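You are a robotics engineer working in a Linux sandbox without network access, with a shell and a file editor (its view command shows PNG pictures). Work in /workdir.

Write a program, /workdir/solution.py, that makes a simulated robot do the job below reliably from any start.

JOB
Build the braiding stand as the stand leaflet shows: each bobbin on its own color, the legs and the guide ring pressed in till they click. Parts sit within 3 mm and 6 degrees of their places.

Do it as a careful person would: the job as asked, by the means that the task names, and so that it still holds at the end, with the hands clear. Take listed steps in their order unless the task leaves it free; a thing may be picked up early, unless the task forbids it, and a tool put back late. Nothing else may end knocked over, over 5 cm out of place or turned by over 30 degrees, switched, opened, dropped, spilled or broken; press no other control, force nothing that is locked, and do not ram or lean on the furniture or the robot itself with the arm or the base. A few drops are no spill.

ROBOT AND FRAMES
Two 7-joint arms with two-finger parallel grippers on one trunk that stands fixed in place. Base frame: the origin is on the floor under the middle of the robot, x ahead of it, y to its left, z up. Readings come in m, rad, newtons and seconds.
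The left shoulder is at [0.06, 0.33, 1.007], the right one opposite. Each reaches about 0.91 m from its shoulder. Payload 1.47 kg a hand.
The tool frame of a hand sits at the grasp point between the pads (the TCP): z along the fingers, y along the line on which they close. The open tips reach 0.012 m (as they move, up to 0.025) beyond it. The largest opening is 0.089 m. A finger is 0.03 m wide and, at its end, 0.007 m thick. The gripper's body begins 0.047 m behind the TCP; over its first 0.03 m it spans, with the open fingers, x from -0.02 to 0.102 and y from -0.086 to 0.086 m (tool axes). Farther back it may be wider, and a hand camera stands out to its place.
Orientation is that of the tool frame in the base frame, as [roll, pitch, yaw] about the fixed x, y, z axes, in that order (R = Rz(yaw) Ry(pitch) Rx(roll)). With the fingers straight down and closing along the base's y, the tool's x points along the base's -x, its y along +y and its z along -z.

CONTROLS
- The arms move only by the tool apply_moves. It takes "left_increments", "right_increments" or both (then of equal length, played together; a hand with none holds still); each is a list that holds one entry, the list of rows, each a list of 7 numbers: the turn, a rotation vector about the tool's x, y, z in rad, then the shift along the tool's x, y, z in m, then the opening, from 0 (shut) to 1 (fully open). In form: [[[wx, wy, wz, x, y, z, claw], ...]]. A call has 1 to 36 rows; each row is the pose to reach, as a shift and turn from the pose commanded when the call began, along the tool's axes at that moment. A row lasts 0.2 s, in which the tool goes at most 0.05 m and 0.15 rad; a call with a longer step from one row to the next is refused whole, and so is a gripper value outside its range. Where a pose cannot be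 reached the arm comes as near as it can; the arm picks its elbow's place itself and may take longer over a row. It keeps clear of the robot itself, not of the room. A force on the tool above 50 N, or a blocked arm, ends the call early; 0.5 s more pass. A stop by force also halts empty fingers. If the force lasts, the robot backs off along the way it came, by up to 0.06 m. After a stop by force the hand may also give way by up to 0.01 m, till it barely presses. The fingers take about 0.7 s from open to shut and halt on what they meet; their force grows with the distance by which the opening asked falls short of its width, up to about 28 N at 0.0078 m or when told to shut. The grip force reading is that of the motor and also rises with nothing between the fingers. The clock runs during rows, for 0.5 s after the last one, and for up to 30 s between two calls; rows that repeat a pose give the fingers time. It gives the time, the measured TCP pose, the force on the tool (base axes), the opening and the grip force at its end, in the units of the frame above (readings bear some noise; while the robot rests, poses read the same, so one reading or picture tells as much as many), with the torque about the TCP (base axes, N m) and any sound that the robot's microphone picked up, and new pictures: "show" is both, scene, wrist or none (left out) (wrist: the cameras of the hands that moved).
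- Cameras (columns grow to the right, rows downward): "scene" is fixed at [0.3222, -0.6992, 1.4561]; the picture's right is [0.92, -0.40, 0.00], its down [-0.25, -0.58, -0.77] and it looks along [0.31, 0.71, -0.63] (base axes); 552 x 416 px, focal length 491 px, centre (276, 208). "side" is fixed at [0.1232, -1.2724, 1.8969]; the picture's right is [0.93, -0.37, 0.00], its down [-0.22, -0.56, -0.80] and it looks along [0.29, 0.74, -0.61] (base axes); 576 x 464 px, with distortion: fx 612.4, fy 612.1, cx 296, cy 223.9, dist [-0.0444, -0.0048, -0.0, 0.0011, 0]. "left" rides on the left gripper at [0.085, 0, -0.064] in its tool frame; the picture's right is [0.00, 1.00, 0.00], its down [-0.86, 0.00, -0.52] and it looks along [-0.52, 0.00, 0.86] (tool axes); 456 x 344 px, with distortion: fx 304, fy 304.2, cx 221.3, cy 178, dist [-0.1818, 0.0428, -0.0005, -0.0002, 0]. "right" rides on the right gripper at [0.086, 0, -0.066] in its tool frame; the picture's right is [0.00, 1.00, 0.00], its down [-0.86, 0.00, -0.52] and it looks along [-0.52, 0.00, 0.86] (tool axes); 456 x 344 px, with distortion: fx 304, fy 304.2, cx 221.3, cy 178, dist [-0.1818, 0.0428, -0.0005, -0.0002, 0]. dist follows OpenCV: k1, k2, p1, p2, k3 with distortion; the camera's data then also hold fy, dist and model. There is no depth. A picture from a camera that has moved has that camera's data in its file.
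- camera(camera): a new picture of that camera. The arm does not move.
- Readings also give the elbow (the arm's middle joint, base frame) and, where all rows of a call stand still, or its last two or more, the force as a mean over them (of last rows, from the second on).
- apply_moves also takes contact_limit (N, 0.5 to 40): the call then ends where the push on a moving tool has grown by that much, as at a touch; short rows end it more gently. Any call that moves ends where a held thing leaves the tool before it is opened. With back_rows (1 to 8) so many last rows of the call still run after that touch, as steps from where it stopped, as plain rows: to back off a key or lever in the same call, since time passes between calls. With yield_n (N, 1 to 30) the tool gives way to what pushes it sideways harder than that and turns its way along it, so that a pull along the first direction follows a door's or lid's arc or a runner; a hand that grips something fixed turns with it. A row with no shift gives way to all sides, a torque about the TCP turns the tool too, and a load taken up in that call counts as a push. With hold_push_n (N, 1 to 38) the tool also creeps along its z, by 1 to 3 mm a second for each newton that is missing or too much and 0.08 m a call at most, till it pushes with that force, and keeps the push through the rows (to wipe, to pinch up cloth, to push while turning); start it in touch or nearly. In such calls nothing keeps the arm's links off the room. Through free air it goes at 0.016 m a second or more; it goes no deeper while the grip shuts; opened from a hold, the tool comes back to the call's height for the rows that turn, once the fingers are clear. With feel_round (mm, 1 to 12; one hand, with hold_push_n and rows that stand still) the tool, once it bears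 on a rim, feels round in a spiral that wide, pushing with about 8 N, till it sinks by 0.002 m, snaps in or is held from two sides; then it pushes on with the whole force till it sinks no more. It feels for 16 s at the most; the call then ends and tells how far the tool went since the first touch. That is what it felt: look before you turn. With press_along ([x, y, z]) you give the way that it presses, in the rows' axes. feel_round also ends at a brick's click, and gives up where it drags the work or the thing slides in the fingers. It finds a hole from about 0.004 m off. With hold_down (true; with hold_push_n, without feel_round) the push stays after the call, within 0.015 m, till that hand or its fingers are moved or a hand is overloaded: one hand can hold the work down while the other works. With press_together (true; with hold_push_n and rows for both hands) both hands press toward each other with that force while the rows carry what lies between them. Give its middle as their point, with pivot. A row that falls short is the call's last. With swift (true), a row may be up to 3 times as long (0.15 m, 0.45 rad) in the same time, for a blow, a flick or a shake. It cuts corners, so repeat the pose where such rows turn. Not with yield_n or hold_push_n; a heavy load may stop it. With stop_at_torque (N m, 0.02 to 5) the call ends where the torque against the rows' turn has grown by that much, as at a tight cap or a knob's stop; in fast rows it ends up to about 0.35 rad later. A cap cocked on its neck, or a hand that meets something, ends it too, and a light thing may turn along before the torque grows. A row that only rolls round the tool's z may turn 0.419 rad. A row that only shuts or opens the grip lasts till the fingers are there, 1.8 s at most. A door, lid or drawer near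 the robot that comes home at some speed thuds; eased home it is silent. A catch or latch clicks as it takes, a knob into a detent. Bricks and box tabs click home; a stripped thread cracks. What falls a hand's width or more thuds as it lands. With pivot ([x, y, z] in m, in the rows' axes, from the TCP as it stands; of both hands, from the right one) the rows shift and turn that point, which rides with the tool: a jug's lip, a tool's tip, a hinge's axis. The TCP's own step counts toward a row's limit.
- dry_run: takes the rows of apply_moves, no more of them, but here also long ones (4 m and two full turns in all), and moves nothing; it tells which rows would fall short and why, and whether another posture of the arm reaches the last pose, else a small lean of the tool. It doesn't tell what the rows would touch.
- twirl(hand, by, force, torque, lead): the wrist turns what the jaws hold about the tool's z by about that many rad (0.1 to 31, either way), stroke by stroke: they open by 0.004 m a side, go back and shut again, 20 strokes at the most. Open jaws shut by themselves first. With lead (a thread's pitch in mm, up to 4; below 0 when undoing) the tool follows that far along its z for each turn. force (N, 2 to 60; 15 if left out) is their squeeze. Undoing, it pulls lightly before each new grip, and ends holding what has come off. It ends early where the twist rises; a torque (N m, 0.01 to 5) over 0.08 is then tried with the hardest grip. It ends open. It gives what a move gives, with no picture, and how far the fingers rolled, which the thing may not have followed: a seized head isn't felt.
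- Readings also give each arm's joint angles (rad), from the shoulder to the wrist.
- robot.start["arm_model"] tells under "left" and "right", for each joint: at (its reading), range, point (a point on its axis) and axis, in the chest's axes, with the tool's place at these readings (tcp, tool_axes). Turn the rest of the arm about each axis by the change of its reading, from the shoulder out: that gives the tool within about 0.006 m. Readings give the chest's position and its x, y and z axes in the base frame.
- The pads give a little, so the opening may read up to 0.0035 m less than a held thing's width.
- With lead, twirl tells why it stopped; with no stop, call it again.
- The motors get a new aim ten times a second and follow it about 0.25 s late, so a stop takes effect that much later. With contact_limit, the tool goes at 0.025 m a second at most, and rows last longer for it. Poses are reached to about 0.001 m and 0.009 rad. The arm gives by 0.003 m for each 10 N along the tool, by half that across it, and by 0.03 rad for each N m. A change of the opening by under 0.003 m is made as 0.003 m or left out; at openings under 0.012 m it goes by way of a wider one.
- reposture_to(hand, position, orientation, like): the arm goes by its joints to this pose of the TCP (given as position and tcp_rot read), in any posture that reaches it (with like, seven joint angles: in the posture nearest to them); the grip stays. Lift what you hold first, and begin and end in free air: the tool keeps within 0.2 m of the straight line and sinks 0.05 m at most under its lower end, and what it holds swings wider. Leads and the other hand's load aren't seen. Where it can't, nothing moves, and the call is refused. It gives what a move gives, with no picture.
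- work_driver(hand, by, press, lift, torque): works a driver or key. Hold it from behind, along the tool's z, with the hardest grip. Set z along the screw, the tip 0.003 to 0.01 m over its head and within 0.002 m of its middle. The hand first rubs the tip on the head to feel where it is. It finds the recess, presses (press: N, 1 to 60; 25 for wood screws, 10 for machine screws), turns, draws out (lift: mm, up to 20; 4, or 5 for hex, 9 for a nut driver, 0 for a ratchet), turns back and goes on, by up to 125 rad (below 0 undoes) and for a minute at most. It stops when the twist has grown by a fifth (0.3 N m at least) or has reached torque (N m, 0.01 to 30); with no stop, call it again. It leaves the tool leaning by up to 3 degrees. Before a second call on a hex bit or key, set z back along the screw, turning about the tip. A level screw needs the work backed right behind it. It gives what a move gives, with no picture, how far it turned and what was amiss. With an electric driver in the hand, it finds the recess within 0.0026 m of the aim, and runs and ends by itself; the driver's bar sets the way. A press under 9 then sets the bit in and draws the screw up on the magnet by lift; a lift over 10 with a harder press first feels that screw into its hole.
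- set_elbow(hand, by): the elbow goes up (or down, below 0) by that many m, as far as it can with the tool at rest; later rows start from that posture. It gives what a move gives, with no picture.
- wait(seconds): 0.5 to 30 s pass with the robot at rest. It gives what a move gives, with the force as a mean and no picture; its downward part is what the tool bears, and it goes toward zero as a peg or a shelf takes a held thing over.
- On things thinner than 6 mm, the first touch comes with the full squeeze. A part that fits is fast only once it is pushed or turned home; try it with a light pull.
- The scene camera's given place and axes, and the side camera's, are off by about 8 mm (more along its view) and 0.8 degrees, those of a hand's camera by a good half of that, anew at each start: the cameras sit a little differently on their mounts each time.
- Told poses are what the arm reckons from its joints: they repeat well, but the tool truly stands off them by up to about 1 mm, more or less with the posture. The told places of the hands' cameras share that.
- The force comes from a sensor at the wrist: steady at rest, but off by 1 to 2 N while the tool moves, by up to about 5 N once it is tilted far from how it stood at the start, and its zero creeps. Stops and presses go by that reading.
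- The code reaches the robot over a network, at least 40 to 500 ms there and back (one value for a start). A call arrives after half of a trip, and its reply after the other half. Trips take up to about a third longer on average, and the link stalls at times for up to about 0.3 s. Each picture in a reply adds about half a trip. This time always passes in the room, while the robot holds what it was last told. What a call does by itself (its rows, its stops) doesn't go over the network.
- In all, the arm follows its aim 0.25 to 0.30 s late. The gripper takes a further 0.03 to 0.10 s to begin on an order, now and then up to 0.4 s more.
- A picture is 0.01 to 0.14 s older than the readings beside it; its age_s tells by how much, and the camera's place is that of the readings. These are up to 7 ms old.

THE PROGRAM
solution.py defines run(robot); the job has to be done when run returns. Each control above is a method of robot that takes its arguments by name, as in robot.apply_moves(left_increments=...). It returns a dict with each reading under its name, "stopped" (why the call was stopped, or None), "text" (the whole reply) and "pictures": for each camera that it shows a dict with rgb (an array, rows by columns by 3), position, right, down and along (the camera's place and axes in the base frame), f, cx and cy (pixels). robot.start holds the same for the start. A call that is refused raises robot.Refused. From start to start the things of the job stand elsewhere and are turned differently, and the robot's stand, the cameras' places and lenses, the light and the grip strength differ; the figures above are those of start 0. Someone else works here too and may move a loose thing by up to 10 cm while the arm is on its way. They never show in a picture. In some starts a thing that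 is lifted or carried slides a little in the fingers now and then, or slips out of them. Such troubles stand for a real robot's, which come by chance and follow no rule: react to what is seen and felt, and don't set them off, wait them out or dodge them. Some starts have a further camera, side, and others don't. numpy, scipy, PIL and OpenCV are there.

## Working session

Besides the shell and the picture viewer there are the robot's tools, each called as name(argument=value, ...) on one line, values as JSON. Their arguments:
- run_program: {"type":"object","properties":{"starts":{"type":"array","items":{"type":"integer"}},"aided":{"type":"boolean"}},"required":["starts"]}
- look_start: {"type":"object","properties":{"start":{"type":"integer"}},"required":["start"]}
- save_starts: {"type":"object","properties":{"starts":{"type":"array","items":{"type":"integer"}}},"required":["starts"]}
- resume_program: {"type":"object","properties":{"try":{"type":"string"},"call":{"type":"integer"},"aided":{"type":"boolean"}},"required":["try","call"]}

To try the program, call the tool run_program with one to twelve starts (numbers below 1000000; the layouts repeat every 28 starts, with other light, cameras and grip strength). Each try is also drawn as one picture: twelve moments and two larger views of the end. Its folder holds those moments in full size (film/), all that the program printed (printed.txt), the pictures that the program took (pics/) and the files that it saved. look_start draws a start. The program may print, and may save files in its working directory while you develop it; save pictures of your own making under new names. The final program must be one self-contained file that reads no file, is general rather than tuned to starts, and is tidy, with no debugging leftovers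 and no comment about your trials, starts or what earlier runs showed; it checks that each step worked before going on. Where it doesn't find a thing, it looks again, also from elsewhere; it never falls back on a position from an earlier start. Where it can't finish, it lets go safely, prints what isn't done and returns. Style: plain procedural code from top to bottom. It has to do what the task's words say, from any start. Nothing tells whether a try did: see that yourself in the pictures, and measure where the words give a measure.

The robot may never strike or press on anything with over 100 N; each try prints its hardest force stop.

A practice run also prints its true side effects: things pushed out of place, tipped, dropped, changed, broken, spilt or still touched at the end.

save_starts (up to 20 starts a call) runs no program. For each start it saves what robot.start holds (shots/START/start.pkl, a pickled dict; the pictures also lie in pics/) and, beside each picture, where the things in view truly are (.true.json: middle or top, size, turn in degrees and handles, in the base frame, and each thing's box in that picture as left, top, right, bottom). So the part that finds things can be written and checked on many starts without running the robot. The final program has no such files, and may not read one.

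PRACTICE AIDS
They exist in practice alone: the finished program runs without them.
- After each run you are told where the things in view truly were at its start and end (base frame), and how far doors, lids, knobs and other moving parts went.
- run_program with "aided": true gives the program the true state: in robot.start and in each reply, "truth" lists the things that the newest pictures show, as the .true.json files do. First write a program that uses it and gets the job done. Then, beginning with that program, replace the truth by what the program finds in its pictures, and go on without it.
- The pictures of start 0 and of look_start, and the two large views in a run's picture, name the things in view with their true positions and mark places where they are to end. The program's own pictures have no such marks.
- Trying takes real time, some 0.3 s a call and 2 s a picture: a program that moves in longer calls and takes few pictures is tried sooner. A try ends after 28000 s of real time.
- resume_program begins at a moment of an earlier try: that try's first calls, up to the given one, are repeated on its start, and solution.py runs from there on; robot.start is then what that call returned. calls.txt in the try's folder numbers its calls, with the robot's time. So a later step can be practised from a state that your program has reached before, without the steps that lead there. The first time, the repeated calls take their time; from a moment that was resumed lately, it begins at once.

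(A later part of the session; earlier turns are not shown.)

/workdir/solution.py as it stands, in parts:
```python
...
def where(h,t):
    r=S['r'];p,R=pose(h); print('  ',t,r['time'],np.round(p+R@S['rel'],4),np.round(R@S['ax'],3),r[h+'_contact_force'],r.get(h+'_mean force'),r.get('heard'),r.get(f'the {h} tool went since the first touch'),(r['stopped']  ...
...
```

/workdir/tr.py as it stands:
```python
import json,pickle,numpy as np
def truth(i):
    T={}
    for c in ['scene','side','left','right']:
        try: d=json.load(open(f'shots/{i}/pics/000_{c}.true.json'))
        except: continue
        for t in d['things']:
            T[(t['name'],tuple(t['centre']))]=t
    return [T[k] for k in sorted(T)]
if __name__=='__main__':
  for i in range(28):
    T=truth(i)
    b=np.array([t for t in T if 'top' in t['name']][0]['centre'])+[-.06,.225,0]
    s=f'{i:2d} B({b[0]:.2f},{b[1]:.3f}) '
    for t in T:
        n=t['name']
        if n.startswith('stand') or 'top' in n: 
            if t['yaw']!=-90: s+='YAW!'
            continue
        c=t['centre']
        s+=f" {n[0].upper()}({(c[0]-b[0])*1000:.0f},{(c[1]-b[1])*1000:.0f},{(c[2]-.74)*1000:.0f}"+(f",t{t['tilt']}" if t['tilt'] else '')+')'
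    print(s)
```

View /workdir/v/a.png

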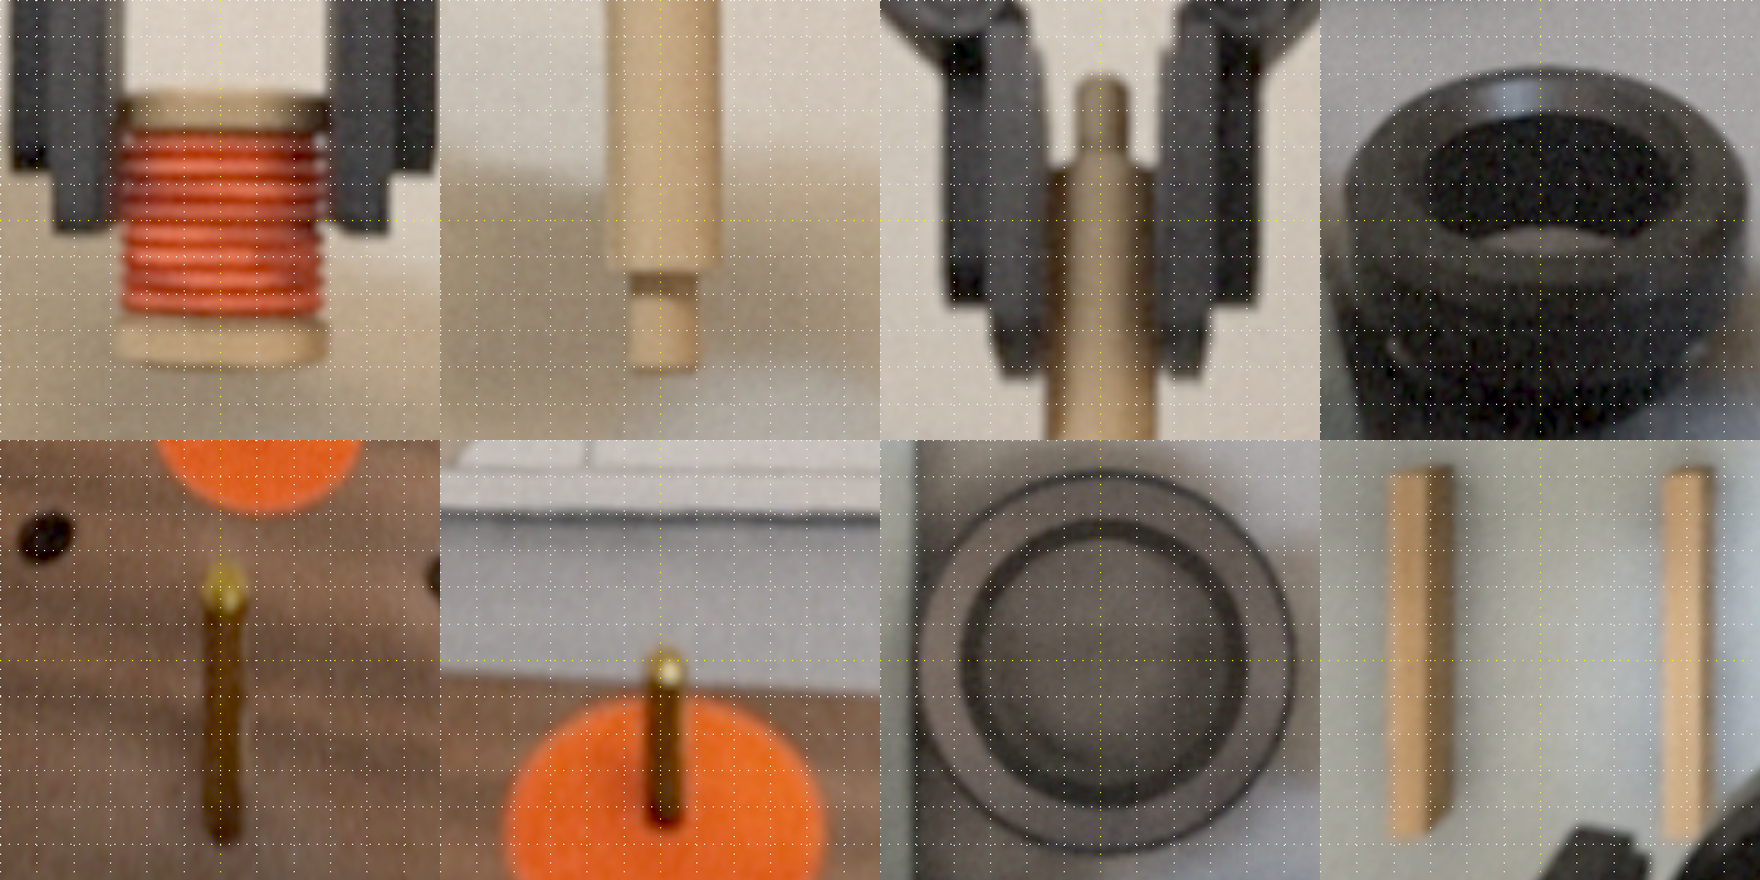

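View /workdir/v/b.png

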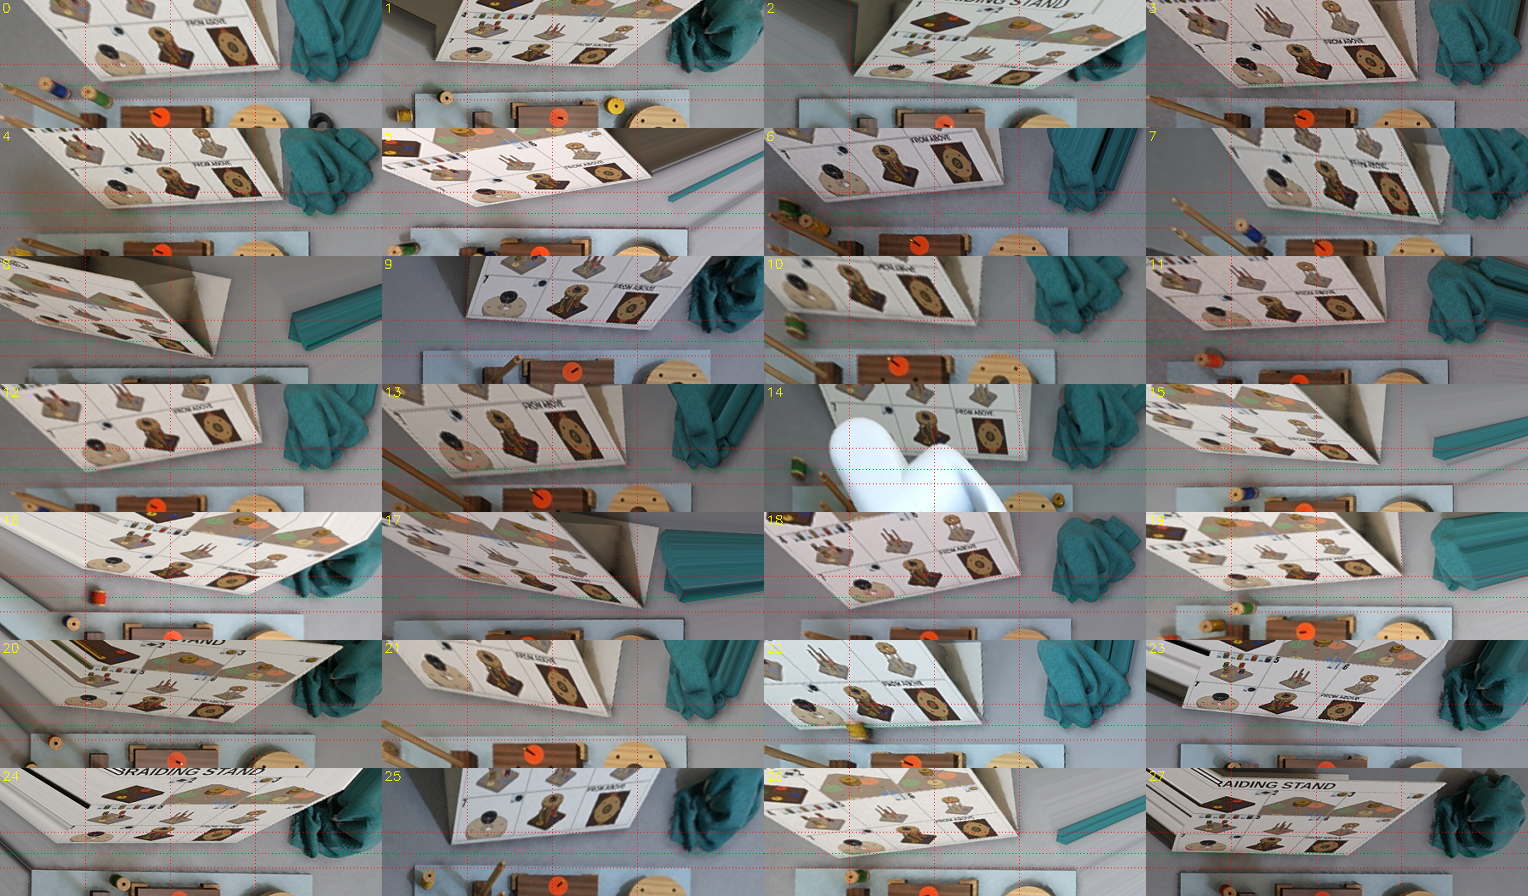

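```bash
mkdir -p /workdir/src; cd /workdir/src; cat > p1.py <<'E'
"""Builds the braiding stand in the leaflet's order: weights, bobbins, legs, top, guide ring.

Lengths are in m. A pose is a 4x4 matrix in the robot's base frame; a part's pose sits at its
middle with z along its axis. The stand's frame sits in the middle of the base's upper face,
with x toward the red spot and y toward the green one.
"""
import itertools

import cv2
import numpy as np
from scipy.spatial.transform import Rotation

UP = np.array([0.0, 0.0, 1.0])
HANDS = ('left', 'right')
FULL_OPENING = 0.089

# The kit, in the stand's frame.
SPOTS = {'red': (0.066, 0.0), 'green': (0.0, 0.066), 'yellow': (-0.066, 0.0), 'blue': (0.0, -0.066)}
SPOT_RADIUS = 0.0213
SOCKETS = [(0.036, -0.036), (0.036, 0.036), (-0.036, -0.036), (-0.036, 0.036)]
TABLE_Z, BOARD_Z = -0.0308, -0.0228
BOARD_MIDDLE, BOARD_HALF = np.array([-0.04, 0.0]), np.array([0.165, 0.325])
RACK_PLACES = [(x, 0.17, 0.052) for x in (-0.13, -0.07, -0.01, 0.05)]
TOP_PLACE = (0.02, -0.225, -0.0003)
FIXTURES = (  # boxes: middle and half sizes
    [((-0.04, 0.0, -0.0268), (0.165, 0.325, 0.004)),
     ((0.0, 0.0, -0.0114), (0.092, 0.092, 0.0114)),
     ((-0.04, 0.17, -0.0138), (0.118, 0.018, 0.009))]
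    + [((0.02, -0.225 + y, -0.0148), (0.05, 0.005, 0.008)) for y in (-0.037, 0.037)]
    + [((x, y, -0.0168), (0.02, 0.02, 0.006)) for x in (-0.082, 0.082) for y in (-0.082, 0.082)])

# The parts.
#   stack  cylinders (radius, from, to, material)     bores  (x, y, radius), seen on both ends
#   width  what the fingers close on                  grip   height at which they hold it
#   floor  the fingertips stay above this height      turns  ways in which it fits its seat
#   entry  how far above its seat it first engages
PARTS = {
    'large weight': dict(stack=[(0.020, -0.007, 0.007, 'brass')], bores=[(0, 0, 0.0036)],
                         width=0.040, grip=0.001, floor=-0.005, turns=24, entry=0.033),
    'small weight': dict(stack=[(0.014, -0.007, 0.007, 'brass')], bores=[(0, 0, 0.0036)],
                         width=0.028, grip=0.001, floor=-0.005, turns=24, entry=0.019),
    'top': dict(stack=[(0.070, -0.0065, 0.0065, 'wood')],
                bores=[(0, 0, 0.0217)] + [(x, y, 0.0043) for x, y in SOCKETS],
                width=0.054, grip=0.0, floor=-0.0045, turns=4, entry=0.012),
    'ring': dict(stack=[(0.021, -0.0105, 0.0025, 'black'), (0.027, 0.0025, 0.0105, 'black')],
                 bores=[(0, 0, 0.0185)], width=0.054, grip=0.0065, floor=0.0005, turns=24, entry=0.013)}
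BOBBINS = [colour + ' bobbin' for colour in SPOTS]
PARTS.update({name: dict(stack=[(0.015, -0.018, -0.013, 'wood'), (0.0137, -0.013, 0.013, name.split()[0]),
                                (0.015, 0.013, 0.018, 'wood')], bores=[(0, 0, 0.0036)],
                         width=0.030, grip=0.002, floor=-0.015, turns=24, entry=0.022) for name in BOBBINS})
LEGS = ['leg %d' % number for number in (1, 2, 3, 4)]
PARTS.update({name: dict(stack=[(0.0046, -0.071, -0.058, 'wood'), (0.0079, -0.058, 0.058, 'wood'),
                                (0.0036, 0.058, 0.071, 'wood')], bores=[],
                         width=0.016, grip=0.042, floor=0.02, turns=24, entry=0.0135) for name in LEGS})


class Setback(Exception):
    """A step did not work; the message tells what was amiss."""


# ---------------------------------------------------------------- geometry

def pose(place=(0, 0, 0), turn=(0, 0, 0)):
    """The pose at a place, turned by a rotation vector."""
    result = np.eye(4)
    result[:3, :3] = cv2.Rodrigues(np.array(turn, float))[0]
    result[:3, 3] = place
    return result


def inverse(frame):
    return np.linalg.inv(frame)


def moved(frame, points):
    """Points given in a frame (or in each of many frames), in the frame's parent."""
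    return np.asarray(points, float) @ np.swapaxes(frame[..., :3, :3], -1, -2) + frame[..., None, :3, 3]


def shifted(frame, shift):
    result = frame.copy()
    result[..., :3, 3] += shift
    return result


def norm(vectors):
    return np.linalg.norm(vectors, axis=-1)


def unit(vectors):
    return vectors / (norm(vectors)[..., None] + 1e-12)


def turn_of(frame):
    return Rotation.from_matrix(frame[:3, :3]).as_rotvec()


def angle_between(a, b):
    return float(np.arccos(np.clip(a @ b, -1, 1)))


def wrapped(angle):
    return (angle + np.pi) % (2 * np.pi) - np.pi


def hand_pose(heading, tilt):
    """Fingers down, the camera toward a heading; a tilt above 0 swings the tips toward the camera's side."""
    return pose(turn=heading * UP) @ pose(turn=(0, -tilt, 0)) @ np.diag([1.0, -1, -1, 1])


def height_of(name):
    stack = PARTS[name]['stack']
    return stack[-1][2] - stack[0][1]


def radius_of(name):
    return max(piece[0] for piece in PARTS[name]['stack'])


def box(frame, half):
    return inverse(frame), np.array(half, float), False


def cylinder(frame, radius, low, high):
    return inverse(frame @ pose((0, 0, (low + high) / 2))), np.array([radius, radius, (high - low) / 2]), True


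def part_solids(name, frame):
    return [cylinder(frame, *piece[:3]) for piece in PARTS[name]['stack']]


def fixture_solids(stand):
    pins = [cylinder(stand @ pose((x, y, 0)), 0.0028, 0, 0.022) for x, y in SPOTS.values()]
    return [box(stand @ pose(middle), half) for middle, half in FIXTURES] + pins + [cylinder(stand, 0.0028, 0, 0.033)]


def distance_to(solids, points):
    """How far each point is from the nearest solid; below 0 inside."""
    points = np.asarray(points, np.float32)
    flat = points.reshape(-1, 3).T
    nearest = np.full(flat.shape[1], 1.0, np.float32)
    for to_local, half, is_round in solids:
        to_local, half = to_local.astype(np.float32), half.astype(np.float32)
        local = np.abs(to_local[:3, :3] @ flat + to_local[:3, 3:])
        if is_round:
            over = np.stack([np.sqrt(local[0] ** 2 + local[1] ** 2) - half[0], local[2] - half[2]])
        else:
            over = local - half[:, None]
        outside = np.sqrt((np.maximum(over, 0) ** 2).sum(0))
        nearest = np.minimum(nearest, outside + np.minimum(over.max(0), 0))
    return nearest.reshape(points.shape[:-1])


def hidden(solids, points, eye, grown=0.0):
    """Whether a solid, grown by that much, stands between each point and the eye."""
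    result = np.zeros(len(points), bool)
    for to_local, half, is_round in solids:
        start = moved(to_local, points)
        way = moved(to_local, [eye]) - start + 1e-12
        half = half + grown
        first, second = (-half - start) / way, (half - start) / way
        enter, leave = np.minimum(first, second).max(1), np.maximum(first, second).min(1)
        if is_round:
            a, b = (way[:, :2] ** 2).sum(1), (start[:, :2] * way[:, :2]).sum(1)
            root = np.sqrt(np.maximum(b * b - a * ((start[:, :2] ** 2).sum(1) - half[0] ** 2), 0))
            enter, leave = np.maximum(enter, (-b - root) / a), np.minimum(leave, (-b + root) / a)
        result |= (np.maximum(enter, 0) < np.minimum(leave, 1))
    return result


def ground_height(stand, points):
    """The height of the table, board, base, rack or rail under each point."""
    local = moved(inverse(stand), points)[..., :2]
    height = np.full(local.shape[:-1], TABLE_Z)
    for middle, half in FIXTURES:
        over = (np.abs(local - middle[:2]) <= half[:2]).all(-1)
        height = np.where(over, np.maximum(height, middle[2] + half[2]), height)
    return height + stand[2, 3]


# ---------------------------------------------------------------- the hand's shape

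def tip_reach(opening):
    """How far the fingertips stand beyond the tool point; they swing on links."""
    return np.sqrt(0.055 ** 2 - (opening / 2 - 0.009) ** 2) - 0.030


def finger_solids(tool, opening):
    tip, side = tip_reach(opening), opening / 2
    pieces = [((side + 0.004, tip - 0.02), (0.015, 0.004, 0.02)),
              ((side + 0.008, tip - 0.03), (0.008, 0.007, 0.022)),
              ((side + 0.014, tip - 0.056), (0.015, 0.016, 0.016))]
    return [box(tool @ pose((0, sign * y, z)), half) for sign in (-1, 1) for (y, z), half in pieces]


def hand_balls(opening):
    """Balls (x, y, z, radius) that cover the hand; all but those of the pads include a margin."""
    tip, side = tip_reach(opening), opening / 2
    half = [(x, side + 0.004, tip - back, 0.004) for x in (-0.0115, 0, 0.0115) for back in (0.004, 0.013, 0.024, 0.035)]
    half += [(0, side + 0.008, tip - back, 0.008) for back in (0.017, 0.028)]
    half += [(x, side + 0.008, tip - 0.048, 0.011) for x in (-0.008, 0.008)]
    half += [(0, 0.042 + 0.37 * opening, tip - 0.072, 0.016), (0, 0.028, -0.066, 0.026),
             (-0.012, 0.042, -0.056, 0.013), (0.012, 0.042, -0.056, 0.013),
             (0, 0.022, -0.10, 0.036), (0, 0.012, -0.14, 0.044)]
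    middle = [(0, 0, -0.066, 0.026), (0, 0, -0.18, 0.052), (0, 0, -0.24, 0.052),
              (0.091, 0, -0.077, 0.028), (0.055, 0, -0.105, 0.016), (-0.044, 0, -0.098, 0.031)]
    return np.array(half + [(x, -y, z, radius) for x, y, z, radius in half] + middle)


E
cat > p2.py <<'E'
# ---------------------------------------------------------------- pictures

def make_view(picture):
    """A picture with its camera's pose as told and as calibrated."""
    told = pose(picture['position'])
    told[:3, :3] = Rotation.from_matrix(np.array([picture[k] for k in ('right', 'down', 'along')]).T).as_matrix()
    return dict(told=told, camera=told, fingers=[], lens=np.array(picture.get('dist', np.zeros(5)), float),
                focal=np.array([picture['f'], picture.get('fy', picture['f'])]),
                centre=np.array([picture['cx'], picture['cy']]),
                image=cv2.GaussianBlur(np.asarray(picture['rgb'], np.float32), (0, 0), 0.7))


def pixels(view, points):
    """Where points, given in the camera's frame, fall in its picture."""
    depth = np.maximum(points[..., 2], 1e-3)
    x, y = np.clip(points[..., 0] / depth, -1.3, 1.3), np.clip(points[..., 1] / depth, -1.3, 1.3)
    k1, k2, p1, p2, k3 = view['lens']
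    r2 = x * x + y * y
    gain = 1 + r2 * (k1 + r2 * (k2 + r2 * k3))
    return np.stack([x * gain + 2 * p1 * x * y + p2 * (r2 + 2 * x * x),
                     y * gain + 2 * p2 * x * y + p1 * (r2 + 2 * y * y)], -1) * view['focal'] + view['centre']


def project(view, points):
    return pixels(view, moved(inverse(view['camera']), points))


def rays(view, places):
    """The directions, in the base frame, in which the camera sees these pixels."""
    flat = cv2.undistortPoints(((np.array(places) - view['centre']) / view['focal'])[:, None], np.eye(3), view['lens'])
    return np.c_[flat[:, 0], np.ones(len(flat))] @ view['camera'][:3, :3].T


def in_picture(view, places, border=3):
    rows, columns = view['image'].shape[:2]
    return (places > border).all(-1) & (places < (columns - border - 1, rows - border - 1)).all(-1)


def sample(image, places):
    return cv2.remap(image, places.astype(np.float32), None, cv2.INTER_LINEAR, borderMode=cv2.BORDER_REPLICATE)


def circle(x, y, z, radius):
    """Points and tangents of a level circle."""
    angles = np.linspace(0, 2 * np.pi, int(np.clip(radius * 3000, 16, 120)), endpoint=False)
    cos, sin = np.cos(angles), np.sin(angles)
    return np.c_[x + radius * cos, y + radius * sin, z + 0 * cos, -sin, cos, 0 * cos]


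def outline(name, eye):
    """Points and tangents of the edges that the base or a part shows to an eye, in its own frame."""
    if name == 'base':
        return np.vstack([circle(x, y, 0, SPOT_RADIUS) for x, y in SPOTS.values()]
                         + [circle(x, y, 0, 0.0052) for x, y in SOCKETS])
    stack = PARTS[name]['stack']
    edges = [circle(x, y, z, radius) for x, y, radius in PARTS[name]['bores'] for z in (stack[0][1], stack[-1][2])]
    for radius, low, high, _ in stack:
        edges += [circle(0, 0, low, radius), circle(0, 0, high, radius)]
        away = np.hypot(eye[0], eye[1])
        if away > 1.5 * radius:
            heights = np.arange(low + 0.001, high, 0.002)
            for angle in np.arctan2(eye[1], eye[0]) + np.arccos(radius / away) * np.array([-1, 1]):
                edges.append([(radius * np.cos(angle), radius * np.sin(angle), z, 0, 0, 1) for z in heights])
    edges = np.vstack(edges)
    return edges[~hidden(part_solids(name, np.eye(4)), edges[:, :3], eye, -0.0001)]


def match_edges(view, name, in_camera, blockers, reach):
    """For each edge point that the camera can see: the picture's edge within reach pixels across it."""
    edges = outline(name, inverse(in_camera)[:3, 3])
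    places = pixels(view, moved(in_camera, edges[:, :3]))
    seen = in_picture(view, places) & ~hidden(blockers, moved(view['camera'] @ in_camera, edges[:, :3]),
                                              view['camera'][:3, 3], -0.0003)
    seen &= ~hidden(view['fingers'], moved(view['camera'] @ in_camera, edges[:, :3]), view['camera'][:3, 3], 0.0008)
    edges, places = edges[seen], places[seen]
    if not len(edges):
        return edges[:, :3], places, places, np.zeros(0)
    along = unit(pixels(view, moved(in_camera, edges[:, :3] + 1e-4 * edges[:, 3:])) - places)
    across = np.c_[along[:, 1], -along[:, 0]]
    steps = np.arange(-reach - 2, reach + 2.01, 0.25)
    colours = sum(sample(view['image'], (places + side * along)[:, None] + steps[:, None] * across[:, None])
                  for side in (-1, 0, 1)) / 3
    slope, steps = norm(colours[:, 8:] - colours[:, :-8]), steps[4:-4]
    crest = np.zeros_like(slope)
    crest[:, 1:-1] = slope[:, 1:-1] * (slope[:, 1:-1] >= np.maximum(slope[:, 2:], slope[:, :-2]))
    best = (np.sqrt(crest) * np.exp(-0.5 * (steps / reach) ** 2)).argmax(1)
    strength = crest[np.arange(len(best)), best]
    weights = np.maximum(slope - 0.7 * strength[:, None], 0) * (np.abs(steps - steps[best, None]) < 1.1)
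    offset = (weights @ steps) / (weights.sum(1) + 1e-9)
    noise = 2.5 + 0.025 * colours.mean((1, 2))
    return edges[:, :3], places + offset[:, None] * across, across, np.clip((strength / noise - 1) / 2, 0, 1)


def align(name, views, in_camera, spread, blockers, reaches):
    """Finds the unknowns for which the model, placed by in_camera(unknowns, view), lies on the pictures' edges.

    spread tells how far each unknown may be expected from 0. Also gives the share of edges met in each view.
    """
    spread = np.array(spread, float)
    scaled = np.zeros(len(spread))
    for reach in reaches:
        matches = [match_edges(view, name, in_camera(scaled * spread, view), blockers, reach) for view in views]
        trust = np.concatenate([match[3] for match in matches])

        def misses(values):
            return np.concatenate([((pixels(view, moved(in_camera(values * spread, view), points)) - found)
                                    * across).sum(1) for view, (points, found, across, _) in zip(views, matches)])

        start = misses(scaled)
        slopes = np.array([(misses(scaled + 0.01 * axis) - start) / 0.01 for axis in np.eye(len(spread))]).T
        step = np.zeros(len(spread))
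        for _ in range(6):
            weighted = slopes.T * trust / (1 + ((start + slopes @ step) / (0.25 * reach)) ** 2)
            step = -np.linalg.solve(weighted @ slopes + np.eye(len(spread)), weighted @ start + scaled)
        scaled = scaled + step
    met = np.split(trust * np.exp(-0.5 * (misses(scaled) / 0.7) ** 2), np.cumsum([len(m[3]) for m in matches])[:-1])
    return scaled * spread, [share.sum() / max(len(share), 25) for share in met]


def fit(name, frame, views, spread, blockers, reaches=(6, 4, 3, 2, 2)):
    """Corrects a pose by the pictures; spread is along and about the base's axes."""
    def corrected(change):
        return pose(frame[:3, 3] + change[:3], change[3:]) @ shifted(frame, -frame[:3, 3])

    change, shares = align(name, views, lambda change, view: inverse(view['camera']) @ corrected(change),
                           spread, blockers, reaches)
    return corrected(change), shares


def spot_blobs(view, colour):
    """The larger blobs of a spot's colour, as their pixels."""
    hue, saturation, value = np.moveaxis(cv2.cvtColor(view['image'] / 255, cv2.COLOR_RGB2HSV), -1, 0)
    middle, width, least = {'red': (9, 13, 0.68), 'yellow': (48, 11, 0.6), 'green': (112, 35, 0.3),
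                            'blue': (228, 17, 0.4)}[colour]
    mask = (np.abs((hue - middle + 180) % 360 - 180) < width) & (saturation > least) & (value > 0.15)
    count, labels, stats, _ = cv2.connectedComponentsWithStats(mask.astype(np.uint8))
    largest = sorted(range(1, count), key=lambda k: -stats[k, cv2.CC_STAT_AREA])[:5]
    return [np.argwhere(labels == k)[:, ::-1].astype(np.float32) for k in largest if stats[k, cv2.CC_STAT_AREA] > 40]


def spot_base(view):
    """The stand's frame from three or four of the coloured spots in one picture, or None."""
    seen = {}
    for colour in SPOTS:
        seen[colour] = [None]
        for blob in spot_blobs(view, colour):
            ways = rays(view, cv2.convexHull(blob)[:, 0])
            if len(ways) > 4 and (ways[:, 2] < -0.2).all():
                moments = cv2.moments((ways[:, :2] / -ways[:, 2:] * 1000).astype(np.float32))
                seen[colour].append((complex(moments['m10'], moments['m01']) / (moments['m00'] + 1e-9) / 1000,
                                     np.sqrt(moments['m00'] / np.pi) / 1000))
    best, least = None, 0.012
    for blobs in itertools.product(*seen.values()):
        used = [(complex(*SPOTS[colour]), *blob) for colour, blob in zip(SPOTS, blobs) if blob]
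        if len(used) < 3:
            continue
        model, found, radii = np.array(used).T
        (factor, middle), *_ = np.linalg.lstsq(np.c_[model, np.ones(len(model))], found, rcond=None)
        drop = 1 / (abs(factor) + 1e-9)
        error = (np.abs(factor * model + middle - found).max() * drop + 0.004 * (4 - len(used))
                 + np.abs(radii.real * drop - SPOT_RADIUS).mean())
        place = view['camera'][:3, 3] + drop * np.array([middle.real, middle.imag, -1])
        if error < least and 0.55 < place[2] < 0.95:
            best, least = pose(place, np.angle(factor) * UP), error
    return best


E
cat > p4.py <<'E'
# ---------------------------------------------------------------- moving

def measured(job, hand):
    reading = job['reading']
    frame = pose(reading[hand + '_position'])
    frame[:3, :3] = Rotation.from_euler('xyz', reading[hand + '_tcp_rot']).as_matrix()
    return frame


def opening_of(job, hand):
    return job['reading'][hand + '_opening']


def force_on(job, hand):
    reading = job['reading']
    return np.array(reading.get(hand + '_mean force', reading[hand + '_contact_force']), float)


def rows_for(job, hand, poses):
    steps = [inverse(job['aim'][hand]) @ frame for frame in poses]
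    claw = float(np.clip(job['claw'][hand] / FULL_OPENING, 0, 1))
    return {hand + '_increments': [[[*turn_of(step).tolist(), *step[:3, 3].tolist(), claw] for step in steps]]}


def send(job, hand, poses, loaded=False, **options):
    """Plays poses as rows and keeps track of the commanded pose. Gives the reason for a stop, or None."""
    reading = job['reading'] = job['robot'].apply_moves(**rows_for(job, hand, poses), **options)
    job['clicks'] += any(word in str(reading.get('heard')) for word in ('snap', 'click'))
    lag = inverse(poses[-1]) @ measured(job, hand)
    if reading['stopped'] or (not loaded and (norm(lag[:3, 3]) > 0.0025 or norm(turn_of(lag)) > 0.015)):
        job['aim'][hand] = measured(job, hand)
    else:
        share = 0.0 if loaded else 0.25
        job['aim'][hand] = poses[-1] @ pose(share * lag[:3, 3], share * turn_of(lag))
    return reading['stopped']


def heading_of(job, hand, tools):
    """The wrist's turn about the upright, 0 with the camera on the side away from the shoulder."""
    away = tools[..., :3, 3] - job['shoulder'][hand]
    twist = np.arctan2(tools[..., 1, 0] + tools[..., 0, 1], tools[..., 0, 0] - tools[..., 1, 1])
    outward = np.arctan2(away[..., 1], away[..., 0])
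    turn = wrapped(twist - outward)
    return turn, outward + turn


def between(job, hand, start, end, pace=0.04):
    """Poses on the straight way from one pose to another, with the wrist turning inside its range."""
    headings = [float(heading_of(job, hand, frame)[1]) for frame in (start, end)]
    swings = [turn_of(frame @ inverse(hand_pose(heading, 0))) for frame, heading in zip((start, end), headings)]
    turn = abs(headings[1] - headings[0]) + norm(swings[1] - swings[0])
    count = int(np.ceil(max(norm(end[:3, 3] - start[:3, 3]) / pace, turn / 0.14, 1e-6)))
    return [pose(start[:3, 3] * (1 - t) + end[:3, 3] * t, swings[0] * (1 - t) + swings[1] * t)
            @ hand_pose(headings[0] * (1 - t) + headings[1] * t, 0) for t in np.arange(1, count + 1) / count]


def move(job, hand, end, pace=0.04):
    """Goes straight to a pose through free air."""
    poses = between(job, hand, job['aim'][hand], end, pace)
    for first in range(0, len(poses), 20):
        stop = send(job, hand, poses[first:first + 20])
        if stop:
            raise Setback(stop)
    if norm(measured(job, hand)[:3, 3] - end[:3, 3]) > 0.0025:
        send(job, hand, between(job, hand, job['aim'][hand], end, pace)[:20])
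    lag = inverse(end) @ measured(job, hand)
    if norm(lag[:3, 3]) > 0.006 or norm(turn_of(lag)) > 0.04:
        raise Setback('the %s arm fell short of a pose' % hand)


def set_fingers(job, hand, opening):
    job['claw'][hand] = opening
    send(job, hand, [job['aim'][hand]], loaded=True)


def photograph(job, hand):
    view = make_view(job['robot'].camera(camera=hand)['pictures'][hand])
    view.update(hand=hand, camera=view['told'] @ job['mount'][hand], tool=measured(job, hand),
                fingers=finger_solids(measured(job, hand), opening_of(job, hand)))
    return view


E
cat > dev_collect.py <<'E'
import pickle
def gaze(target, heading, tilt, distance):
    tool = hand_pose(heading, tilt)
    eye = np.array(target) - distance * (tool[:3, :3] @ np.array([-0.516, 0, 0.857]))
    return shifted(tool, eye - tool[:3, :3] @ np.array([0.085, 0, -0.064]))
def run(robot):
    job=dict(robot=robot,reading=robot.start,clicks=0,claw={h:FULL_OPENING for h in HANDS},mount={h:np.eye(4) for h in HANDS})
    job['aim']={h:measured(job,h) for h in HANDS}
    job['shoulder']={h:np.array(robot.start['chest position'])+np.array(robot.start['arm_model'][h]['point'][0]) for h in HANDS}
    D=dict(views=[],truth=robot.start['truth'])
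    cam=robot.camera
    def shot(h,tag):
        r=robot.camera(camera=h); D['views'].append(dict(tag=tag,hand=h,pic=r['pictures'][h],tool=measured(job,h),opening=opening_of(job,h),truth=r.get('truth'),q=job['reading'][h+'_joint angles']))
        pickle.dump(D,open('data.pkl','wb'))
    T=robot.start['truth']
    st=np.array([t for t in T if 'round' in t['name']][0]['centre'])+[-.02,.225,0]; st[2]=.7708
    park={h:shifted(hand_pose(0,0.2),(0.42,s*0.46,1.06)) for h,s in zip(HANDS,(1,-1))}
    for h in HANDS: move(job,h,park[h],.045); print(job['reading']['time'],job['reading'][h+'_joint angles'])
    for h,s in zip(HANDS,(1,-1)):
        move(job,h,gaze(st+[-.07,s*.29,-.03],0,.42,.40),.045); shot(h,'survey')
        move(job,h,gaze(st+[-.07,s*.09,-.03],0,.42,.40),.045); shot(h,'survey')
        out=np.arctan2(*(st-job['shoulder'][h])[1::-1])
        for az,tilt,d in [(s*1.1,.25,.29),(0,.65,.22),(-s*1.1,.25,.29)]:
            move(job,h,gaze(st,out+az,tilt,d),.045); shot(h,'cal'); print(job['reading']['time'],job['reading'][h+'_position'],job['reading'][h+'_joint angles'])
        for t in T:
            c=np.array(t['centre'])
            if t['name'].startswith('stand') or 'round' in t['name'] or (('bobbin' in t['name'])!=(h=='left')): continue
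            if h=='left' and not t['tilt'] and 'yaw' in t and t['yaw']>0: continue
            out=np.arctan2(*(c-job['shoulder'][h])[1::-1]); tool=hand_pose(out,.3)
            near=abs(c[1]-st[1]-.17)<.11
            try:
                move(job,h,shifted(tool,np.r_[c[:2]-.03*tool[:2,0],.95]),.045)
                if not near: move(job,h,shifted(tool,c+[0,0,.045]-.02*tool[:3,2]),.045)
                shot(h,'close'); move(job,h,shifted(tool,np.r_[c[:2]-.03*tool[:2,0],.95]),.045)
            except Setback as e: print(e)
        move(job,h,park[h],.045)
E
cat p1.py p2.py p4.py dev_collect.py > ../solution.py; cd ..; cat > t1.py <<'E'
exec(open('src/p1.py').read()+open('src/p2.py').read())
import pickle
from tr import truth
np.set_printoptions(precision=1,suppress=True,linewidth=150)
for i in range(28):
    s=pickle.load(open(f'shots/{i}/start.pkl','rb')); st=np.array([t for t in truth(i) if 'round' in t['name']][0]['centre'])+[-.02,.225,0]
    o=[]
    for c,p in s['pictures'].items():
        b=spot_base(make_view(p)); o.append(c+' '+('-' if b is None else str(((b[:3,3]-st)*1000).round().astype(int))+'%.0f'%np.degrees(turn_of(b)[2])))
    print(i,' | '.join(o))
E
python3 t1.py
```

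```text
0 scene [ 0 -8  1]-0 | right [ 7 -1 -4]0 | left [-5 15  2]1 | side [ 2 -1 10]-0
1 scene [ 20  -4 -12]1 | right [  6   0 -11]1 | left [-1 -1  3]1 | side -
2 scene [ 6 -4  0]-0 | right [ 8 -8 -5]0 | left [ 2  3 -5]3 | side [3 8 6]0
3 scene [ 1 -3 -1]-1 | right [-2 -3  8]0 | left - | side [-23  -1  17]-0
4 scene [ -6   3 -14]1 | right [ 5 -2 -6]0 | left [ 2 -1  1]0 | side [-5  4  3]1
5 scene [ 1  6 -3]-0 | right [-7  2  1]-0 | left [ 0 -1 -1]0 | side [-10  15  -1]0
6 scene [-1  5  2]0 | right [ 5  3 -3]0 | left [-4 -6 13]-0 | side [-3  3  9]-0
7 scene [  8 -17 -30]-0 | right [ 3 -4  6]0 | left [3 2 0]0 | side [-1  4 12]0
8 scene [-24  -5   6]0 | right [ 4 -1 -6]-0 | left [ 2 -1  9]1 | side [ 8 13 -1]0
9 scene [  2 -12  26]-0 | right [-2 -7  2]-0 | left [-7  0  7]-1 | side [-4 -6  4]0
10 scene [-29  -6  49]0 | right [  1   3 -11]-0 | left [-7 -3  2]-0 | side [4 4 8]-0
11 scene [-10   8   5]1 | right - | left [-4  0  4]0 | side [ 1 -5 15]-0
12 scene [-7 11 -5]1 | right [ 1 -2  2]0 | left [ 6 -1  7]0 | side [-7 17  7]1
13 scene [ 10   7 -16]1 | right [ 1  6 -3]0 | left [ 0 -5  3]1 | side [ 9 -5  0]-0
14 scene - | right [-1  5 -8]2 | left [ 15  -6 -10]2 | side [-6  2  8]-0
15 scene [-3  0  0]0 | right [ 5 -8 -8]0 | left [ -6 -12   1]-0 | side [ 4 12  0]0
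16 scene [ 0 18  3]-0 | right [ 1 -4 -7]0 | left [-6 -2  7]-0 | side [-9  1 -1]-0
17 scene [-14  -4  26]-0 | right [ 7  1 -6]-1 | left - | side [-3  0  4]0
18 scene [ -8  10 -26]0 | right [3 0 0]0 | left [ 4 -4 -6]-0 | side [-3  9  1]0
19 scene [15  5 -4]-0 | right [ 4  1 -6]-0 | left [-12  14  19]1 | side [-2 -8  3]-0
20 scene [19  7 16]-1 | right [ -1  -2 -11]0 | left [ 2  5 -7]1 | side [-4  5 -1]-0
21 scene [-7 -5 17]1 | right [ 13   4 -10]0 | left [ 4 -5 -2]0 | side [-6 -4 11]1
22 scene [-18   4  17]0 | right [ 0 -4  1]1 | left - | side [ -3 -16   5]-0
23 scene [-12   0  10]-1 | right [ 0  0 -3]-1 | left [-1  2 -7]-0 | side -
24 scene [-4  9 11]-1 | right [ 1 -3 -3]-2 | left [-3 -7 -4]-0 | side [ 2 -3  2]-0
25 scene [ 4  1 -4]-1 | right [ 5 -3 -7]-0 | left [ 7  1 -7]1 | side [ 4 -3 -9]1
26 scene [ -1 -12  13]-1 | right [ 1  0 -3]-1 | left [-4  7 -4]-0 | side -
27 scene [-13  -5 -14]-0 | right [ 3  0 -4]-0 | left [-2 -6 -4]0 | side [-4  8 -2]1
```

run_program(starts=[1,3,4,6], aided=true)

```text
start 1: the program ran to its end; ended at 79 s after 45 calls; force stops 0; side effects: none; picture: runs/009_start1/film.png
truly, at the start (base frame, m): large counterweight middle [0.729, -0.125, 0.755], turned -94.0 degrees; small counterweight middle [0.472, -0.249, 0.755], turned -152.0 degrees; wound bobbin middle [0.461, 0.227, 0.766], turned 135.0 degrees; wound bobbin middle [0.419, 0.172, 0.762], turned 19.0 degrees; wound bobbin middle [0.715, 0.367, 0.755], turned -177.0 degrees; wound bobbin middle [0.756, 0.275, 0.766], turned 157.0 degrees; round stand top middle [0.66, -0.21, 0.77], turned -90.0 degrees; stand leg middle [0.51, 0.185, 0.823], turned -90.0 degrees; stand leg middle [0.57, 0.185, 0.823], turned -90.0 degrees; stand leg middle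 [0.63, 0.185, 0.823], turned -90.0 degrees; stand leg middle [0.69, 0.185, 0.823], turned -90.0 degrees; guide ring middle [0.561, -0.368, 0.75], turned 127.0 degrees; stand parts board middle [0.6, 0.015, 0.753], turned -90.0 degrees; stand base middle [0.64, 0.015, 0.776], turned -90.0 degrees
truly, at the end (base frame, m): large counterweight middle [0.729, -0.125, 0.755], turned -94.0 degrees; small counterweight middle [0.472, -0.249, 0.755], turned -152.0 degrees; wound bobbin middle [0.461, 0.227, 0.766], turned 135.0 degrees; wound bobbin middle [0.419, 0.172, 0.762], turned 19.0 degrees; wound bobbin middle [0.715, 0.367, 0.755], turned -177.0 degrees; wound bobbin middle [0.756, 0.275, 0.766], turned 157.0 degrees; round stand top middle [0.66, -0.21, 0.77], turned -90.0 degrees; stand leg middle [0.51, 0.185, 0.823], turned -90.0 degrees; stand leg middle [0.57, 0.185, 0.823], turned -90.0 degrees; stand leg middle [0.63, 0.185, 0.823], turned -90.0 degrees; stand leg middle [0.69, 0.185, 0.823], turned -90.0 degrees; guide ring middle [0.561, -0.368, 0.75], turned 127.0 degrees
6.2 [-0.154, -0.492, -0.188, 2.285, -0.03, 1.152, -0.318]
12.4 [0.351, -0.597, -0.572, 2.276, -0.298, 1.192, -0.086]
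20.1 [0.6536, 0.0237, 0.9657] [0.365, 0.648, 0.29, 1.194, -0.431, 1.251, 1.312]
23.8 [0.5932, 0.04, 0.8869] [0.129, 0.325, 0.283, 2.168, -0.773, 0.019, 0.639]
27.3 [0.6393, -0.0016, 0.9661] [-0.113, 0.827, 0.953, 1.197, -0.454, 1.255, -0.885]
46.8 [0.6547, 0.006, 0.9661] [0.709, 0.714, -0.202, 1.082, -0.103, 1.251, 1.154]
51.2 [0.5947, -0.0114, 0.887] [0.457, 0.339, 0.054, 2.164, -0.209, -0.016, 0.18]
55.5 [0.6393, 0.0322, 0.9641] [0.171, 0.764, 0.552, 1.089, -0.164, 1.248, -1.03]

start 3: the program crashed; ended at 26 s after 10 calls; force stops 0; side effects: none; picture: runs/009_start3/film.png
truly, at the start (base frame, m): large counterweight middle [0.576, -0.036, 0.755], turned -94.0 degrees; small counterweight middle [0.652, -0.208, 0.755], turned -174.0 degrees; wound bobbin middle [0.635, 0.304, 0.766], turned 71.0 degrees; wound bobbin middle [0.693, 0.425, 0.755], turned -7.0 degrees; wound bobbin middle [0.563, 0.381, 0.766], turned -32.0 degrees; wound bobbin middle [0.723, 0.294, 0.766], turned -40.0 degrees; round stand top middle [0.76, -0.16, 0.77], turned -90.0 degrees; stand leg middle [0.61, 0.235, 0.823], turned -90.0 degrees; stand leg middle [0.67, 0.235, 0.823], turned -90.0 degrees; stand leg middle [0.73, 0.235, 0.823], turned -90.0 degrees; stand leg middle [0.79, 0.235, 0.823], turned -90.0 degrees; guide ring middle [0.526, -0.278, 0.754], turned 8.0 degrees
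truly, at the end (base frame, m): large counterweight middle [0.576, -0.036, 0.755], turned -94.0 degrees; small counterweight middle [0.652, -0.208, 0.755], turned -174.0 degrees; wound bobbin middle [0.635, 0.304, 0.766], turned 71.0 degrees; wound bobbin middle [0.693, 0.425, 0.755], turned -7.0 degrees; wound bobbin middle [0.563, 0.381, 0.766], turned -32.0 degrees; wound bobbin middle [0.723, 0.294, 0.766], turned -40.0 degrees; round stand top middle [0.76, -0.16, 0.77], turned -90.0 degrees; stand leg middle [0.61, 0.235, 0.823], turned -90.0 degrees; stand leg middle [0.67, 0.235, 0.823], turned -90.0 degrees; stand leg middle [0.73, 0.235, 0.823], turned -90.0 degrees; stand leg middle [0.79, 0.235, 0.823], turned -90.0 degrees; guide ring middle [0.526, -0.278, 0.754], turned 8.0 degrees; stand base middle [0.74, 0.065, 0.776], turned -90.0 degrees; stand parts board middle [0.7, 0.065, 0.753], turned -90.0 degrees; stand leaflet middle [0.995, 0.044, 0.873], turned -87.0 degrees
6.6 [0.122, -0.531, -0.403, 2.279, -0.171, 1.166, -0.194]
13.6 [0.079, -0.524, -0.374, 2.285, -0.143, 1.159, -0.22]
Traceback (most recent call last):
  File "solution.py", line 482, in run
    move(job,h,gaze(st,out+az,tilt,d),.045); shot(h,'cal'); print(job['reading']['time'],job['reading'][h+'_position'],job['reading'][h+'_joint angles'])
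    ~~~~^^^^^^^^^^^^^^^^^^^^^^^^^^^^^^^^^^^
  File "solution.py", line 444, in move
    raise Setback('the %s arm fell short of a pose' % hand)
<run_path>.Setback: the left arm fell short of a pose

start 4: the program ran to its end; ended at 95 s after 49 calls; force stops 0; side effects: none; picture: runs/009_start4/film.png
truly, at the start (base frame, m): large counterweight middle [0.378, -0.178, 0.753], turned -79.0 degrees; small counterweight middle [0.597, -0.407, 0.755], turned -177.0 degrees; wound bobbin middle [0.386, -0.096, 0.766], turned -42.0 degrees; wound bobbin middle [0.547, 0.141, 0.766], turned -73.0 degrees; wound bobbin middle [0.659, 0.258, 0.761], turned 12.0 degrees; wound bobbin middle [0.393, 0.045, 0.766], turned 5.0 degrees; round stand top middle [0.61, -0.31, 0.77], turned -90.0 degrees; stand leg middle [0.46, 0.085, 0.823], turned -90.0 degrees; stand leg middle [0.52, 0.085, 0.823], turned -90.0 degrees; stand leg middle [0.58, 0.085, 0.823], turned -90.0 degrees; stand leg middle [0.64, 0.085, 0.823], turned -90.0 degrees; guide ring middle [0.397, -0.42, 0.755], turned -23.0 degrees; stand base middle [0.59, -0.085, 0.776], turned -90.0 degrees; stand parts board middle [0.55, -0.085, 0.753], turned -90.0 degrees
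truly, at the end (base frame, m): large counterweight middle [0.378, -0.178, 0.753], turned -79.0 degrees; small counterweight middle [0.597, -0.407, 0.755], turned -177.0 degrees; wound bobbin middle [0.386, -0.096, 0.766], turned -42.0 degrees; wound bobbin middle [0.547, 0.141, 0.766], turned -73.0 degrees; wound bobbin middle [0.659, 0.258, 0.761], turned 12.0 degrees; wound bobbin middle [0.393, 0.045, 0.766], turned 5.0 degrees; round stand top middle [0.61, -0.31, 0.77], turned -90.0 degrees; stand leg middle [0.46, 0.085, 0.823], turned -90.0 degrees; stand leg middle [0.52, 0.085, 0.823], turned -90.0 degrees; stand leg middle [0.58, 0.085, 0.823], turned -90.0 degrees; stand leg middle [0.64, 0.085, 0.823], turned -90.0 degrees; guide ring middle [0.397, -0.42, 0.755], turned -23.0 degrees
6.7 [-0.119, -0.496, -0.216, 2.285, -0.044, 1.155, -0.305]
13.7 [0.363, -0.595, -0.579, 2.269, -0.302, 1.201, -0.086]
22.4 [0.6061, -0.077, 0.966] [0.449, 0.745, 0.471, 1.073, -0.569, 1.333, 1.356]
27.6 [0.548, -0.0529, 0.8869] [0.115, 0.396, 0.478, 2.082, -0.99, 0.101, 0.799]
31.8 [0.5861, -0.1021, 0.965] [0.073, 0.925, 1.044, 1.087, -0.578, 1.325, -0.848]
63.1 [0.6033, -0.0955, 0.9664] [0.572, 0.33, -0.103, 1.662, -0.223, 1.052, 1.248]
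68.4 [0.5424, -0.1066, 0.8873] [0.365, 0.099, 0.024, 2.506, -0.22, -0.117, 0.185]
72.7 [0.5911, -0.0675, 0.9651] [-0.133, 0.389, 0.611, 1.663, 0.003, 1.035, -1.107]

start 6: the program ran to its end; ended at 84 s after 48 calls; force stops 0; side effects: none; picture: runs/009_start6/film.png
truly, at the start (base frame, m): large counterweight middle [0.393, 0.116, 0.755], turned 3.0 degrees; small counterweight middle [0.38, -0.208, 0.753], turned 130.0 degrees; wound bobbin middle [0.589, 0.306, 0.766], turned -70.0 degrees; wound bobbin middle [0.402, 0.319, 0.766], turned 146.0 degrees; wound bobbin middle [0.703, 0.304, 0.766], turned -20.0 degrees; wound bobbin middle [0.748, 0.378, 0.755], turned -90.0 degrees; round stand top middle [0.61, -0.16, 0.77], turned -90.0 degrees; stand leg middle [0.46, 0.235, 0.823], turned -90.0 degrees; stand leg middle [0.52, 0.235, 0.823], turned -90.0 degrees; stand leg middle [0.58, 0.235, 0.823], turned -90.0 degrees; stand leg middle [0.64, 0.235, 0.823], turned -90.0 degrees; guide ring middle [0.473, -0.236, 0.758], turned 169.0 degrees; stand parts board middle [0.55, 0.065, 0.753], turned -90.0 degrees; stand base middle [0.59, 0.065, 0.776], turned -90.0 degrees
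truly, at the end (base frame, m): large counterweight middle [0.393, 0.116, 0.755], turned 3.0 degrees; small counterweight middle [0.38, -0.208, 0.753], turned 130.0 degrees; wound bobbin middle [0.589, 0.306, 0.766], turned -70.0 degrees; wound bobbin middle [0.402, 0.319, 0.766], turned 146.0 degrees; wound bobbin middle [0.703, 0.304, 0.766], turned -20.0 degrees; wound bobbin middle [0.748, 0.378, 0.755], turned -90.0 degrees; round stand top middle [0.61, -0.16, 0.77], turned -90.0 degrees; stand leg middle [0.46, 0.235, 0.823], turned -90.0 degrees; stand leg middle [0.52, 0.235, 0.823], turned -90.0 degrees; stand leg middle [0.58, 0.235, 0.823], turned -90.0 degrees; stand leg middle [0.64, 0.235, 0.823], turned -90.0 degrees; guide ring middle [0.473, -0.236, 0.758], turned 169.0 degrees
6.3 [0.333, -0.59, -0.562, 2.274, -0.284, 1.192, -0.099]
12.8 [-0.216, -0.485, -0.136, 2.279, 0.002, 1.154, -0.342]
20.3 [0.6033, 0.0754, 0.966] [0.572, 0.36, -0.068, 1.616, -0.23, 1.073, 1.25]
25.0 [0.5432, 0.0889, 0.888] [0.372, 0.122, 0.04, 2.473, -0.265, -0.108, 0.218]
29.8 [0.5907, 0.048, 0.9655] [-0.147, 0.442, 0.681, 1.618, -0.054, 1.052, -1.07]
55.2 [0.6045, 0.0572, 0.9651] [0.347, 0.696, 0.557, 1.183, -0.606, 1.302, 1.389]
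59.7 [0.548, 0.0341, 0.8872] [-0.023, 0.389, 0.586, 2.11, -1.093, 0.115, 0.874]
63.6 [0.5874, 0.0829, 0.9657] [-0.021, 0.92, 1.119, 1.168, -0.616, 1.312, -0.815]
```

```bash
cd /workdir; ls runs
```

```text
003_start1
004_start0
005_start0
006_start0
007_start0
008_start0
009_start1
009_start3
009_start4
009_start6
```

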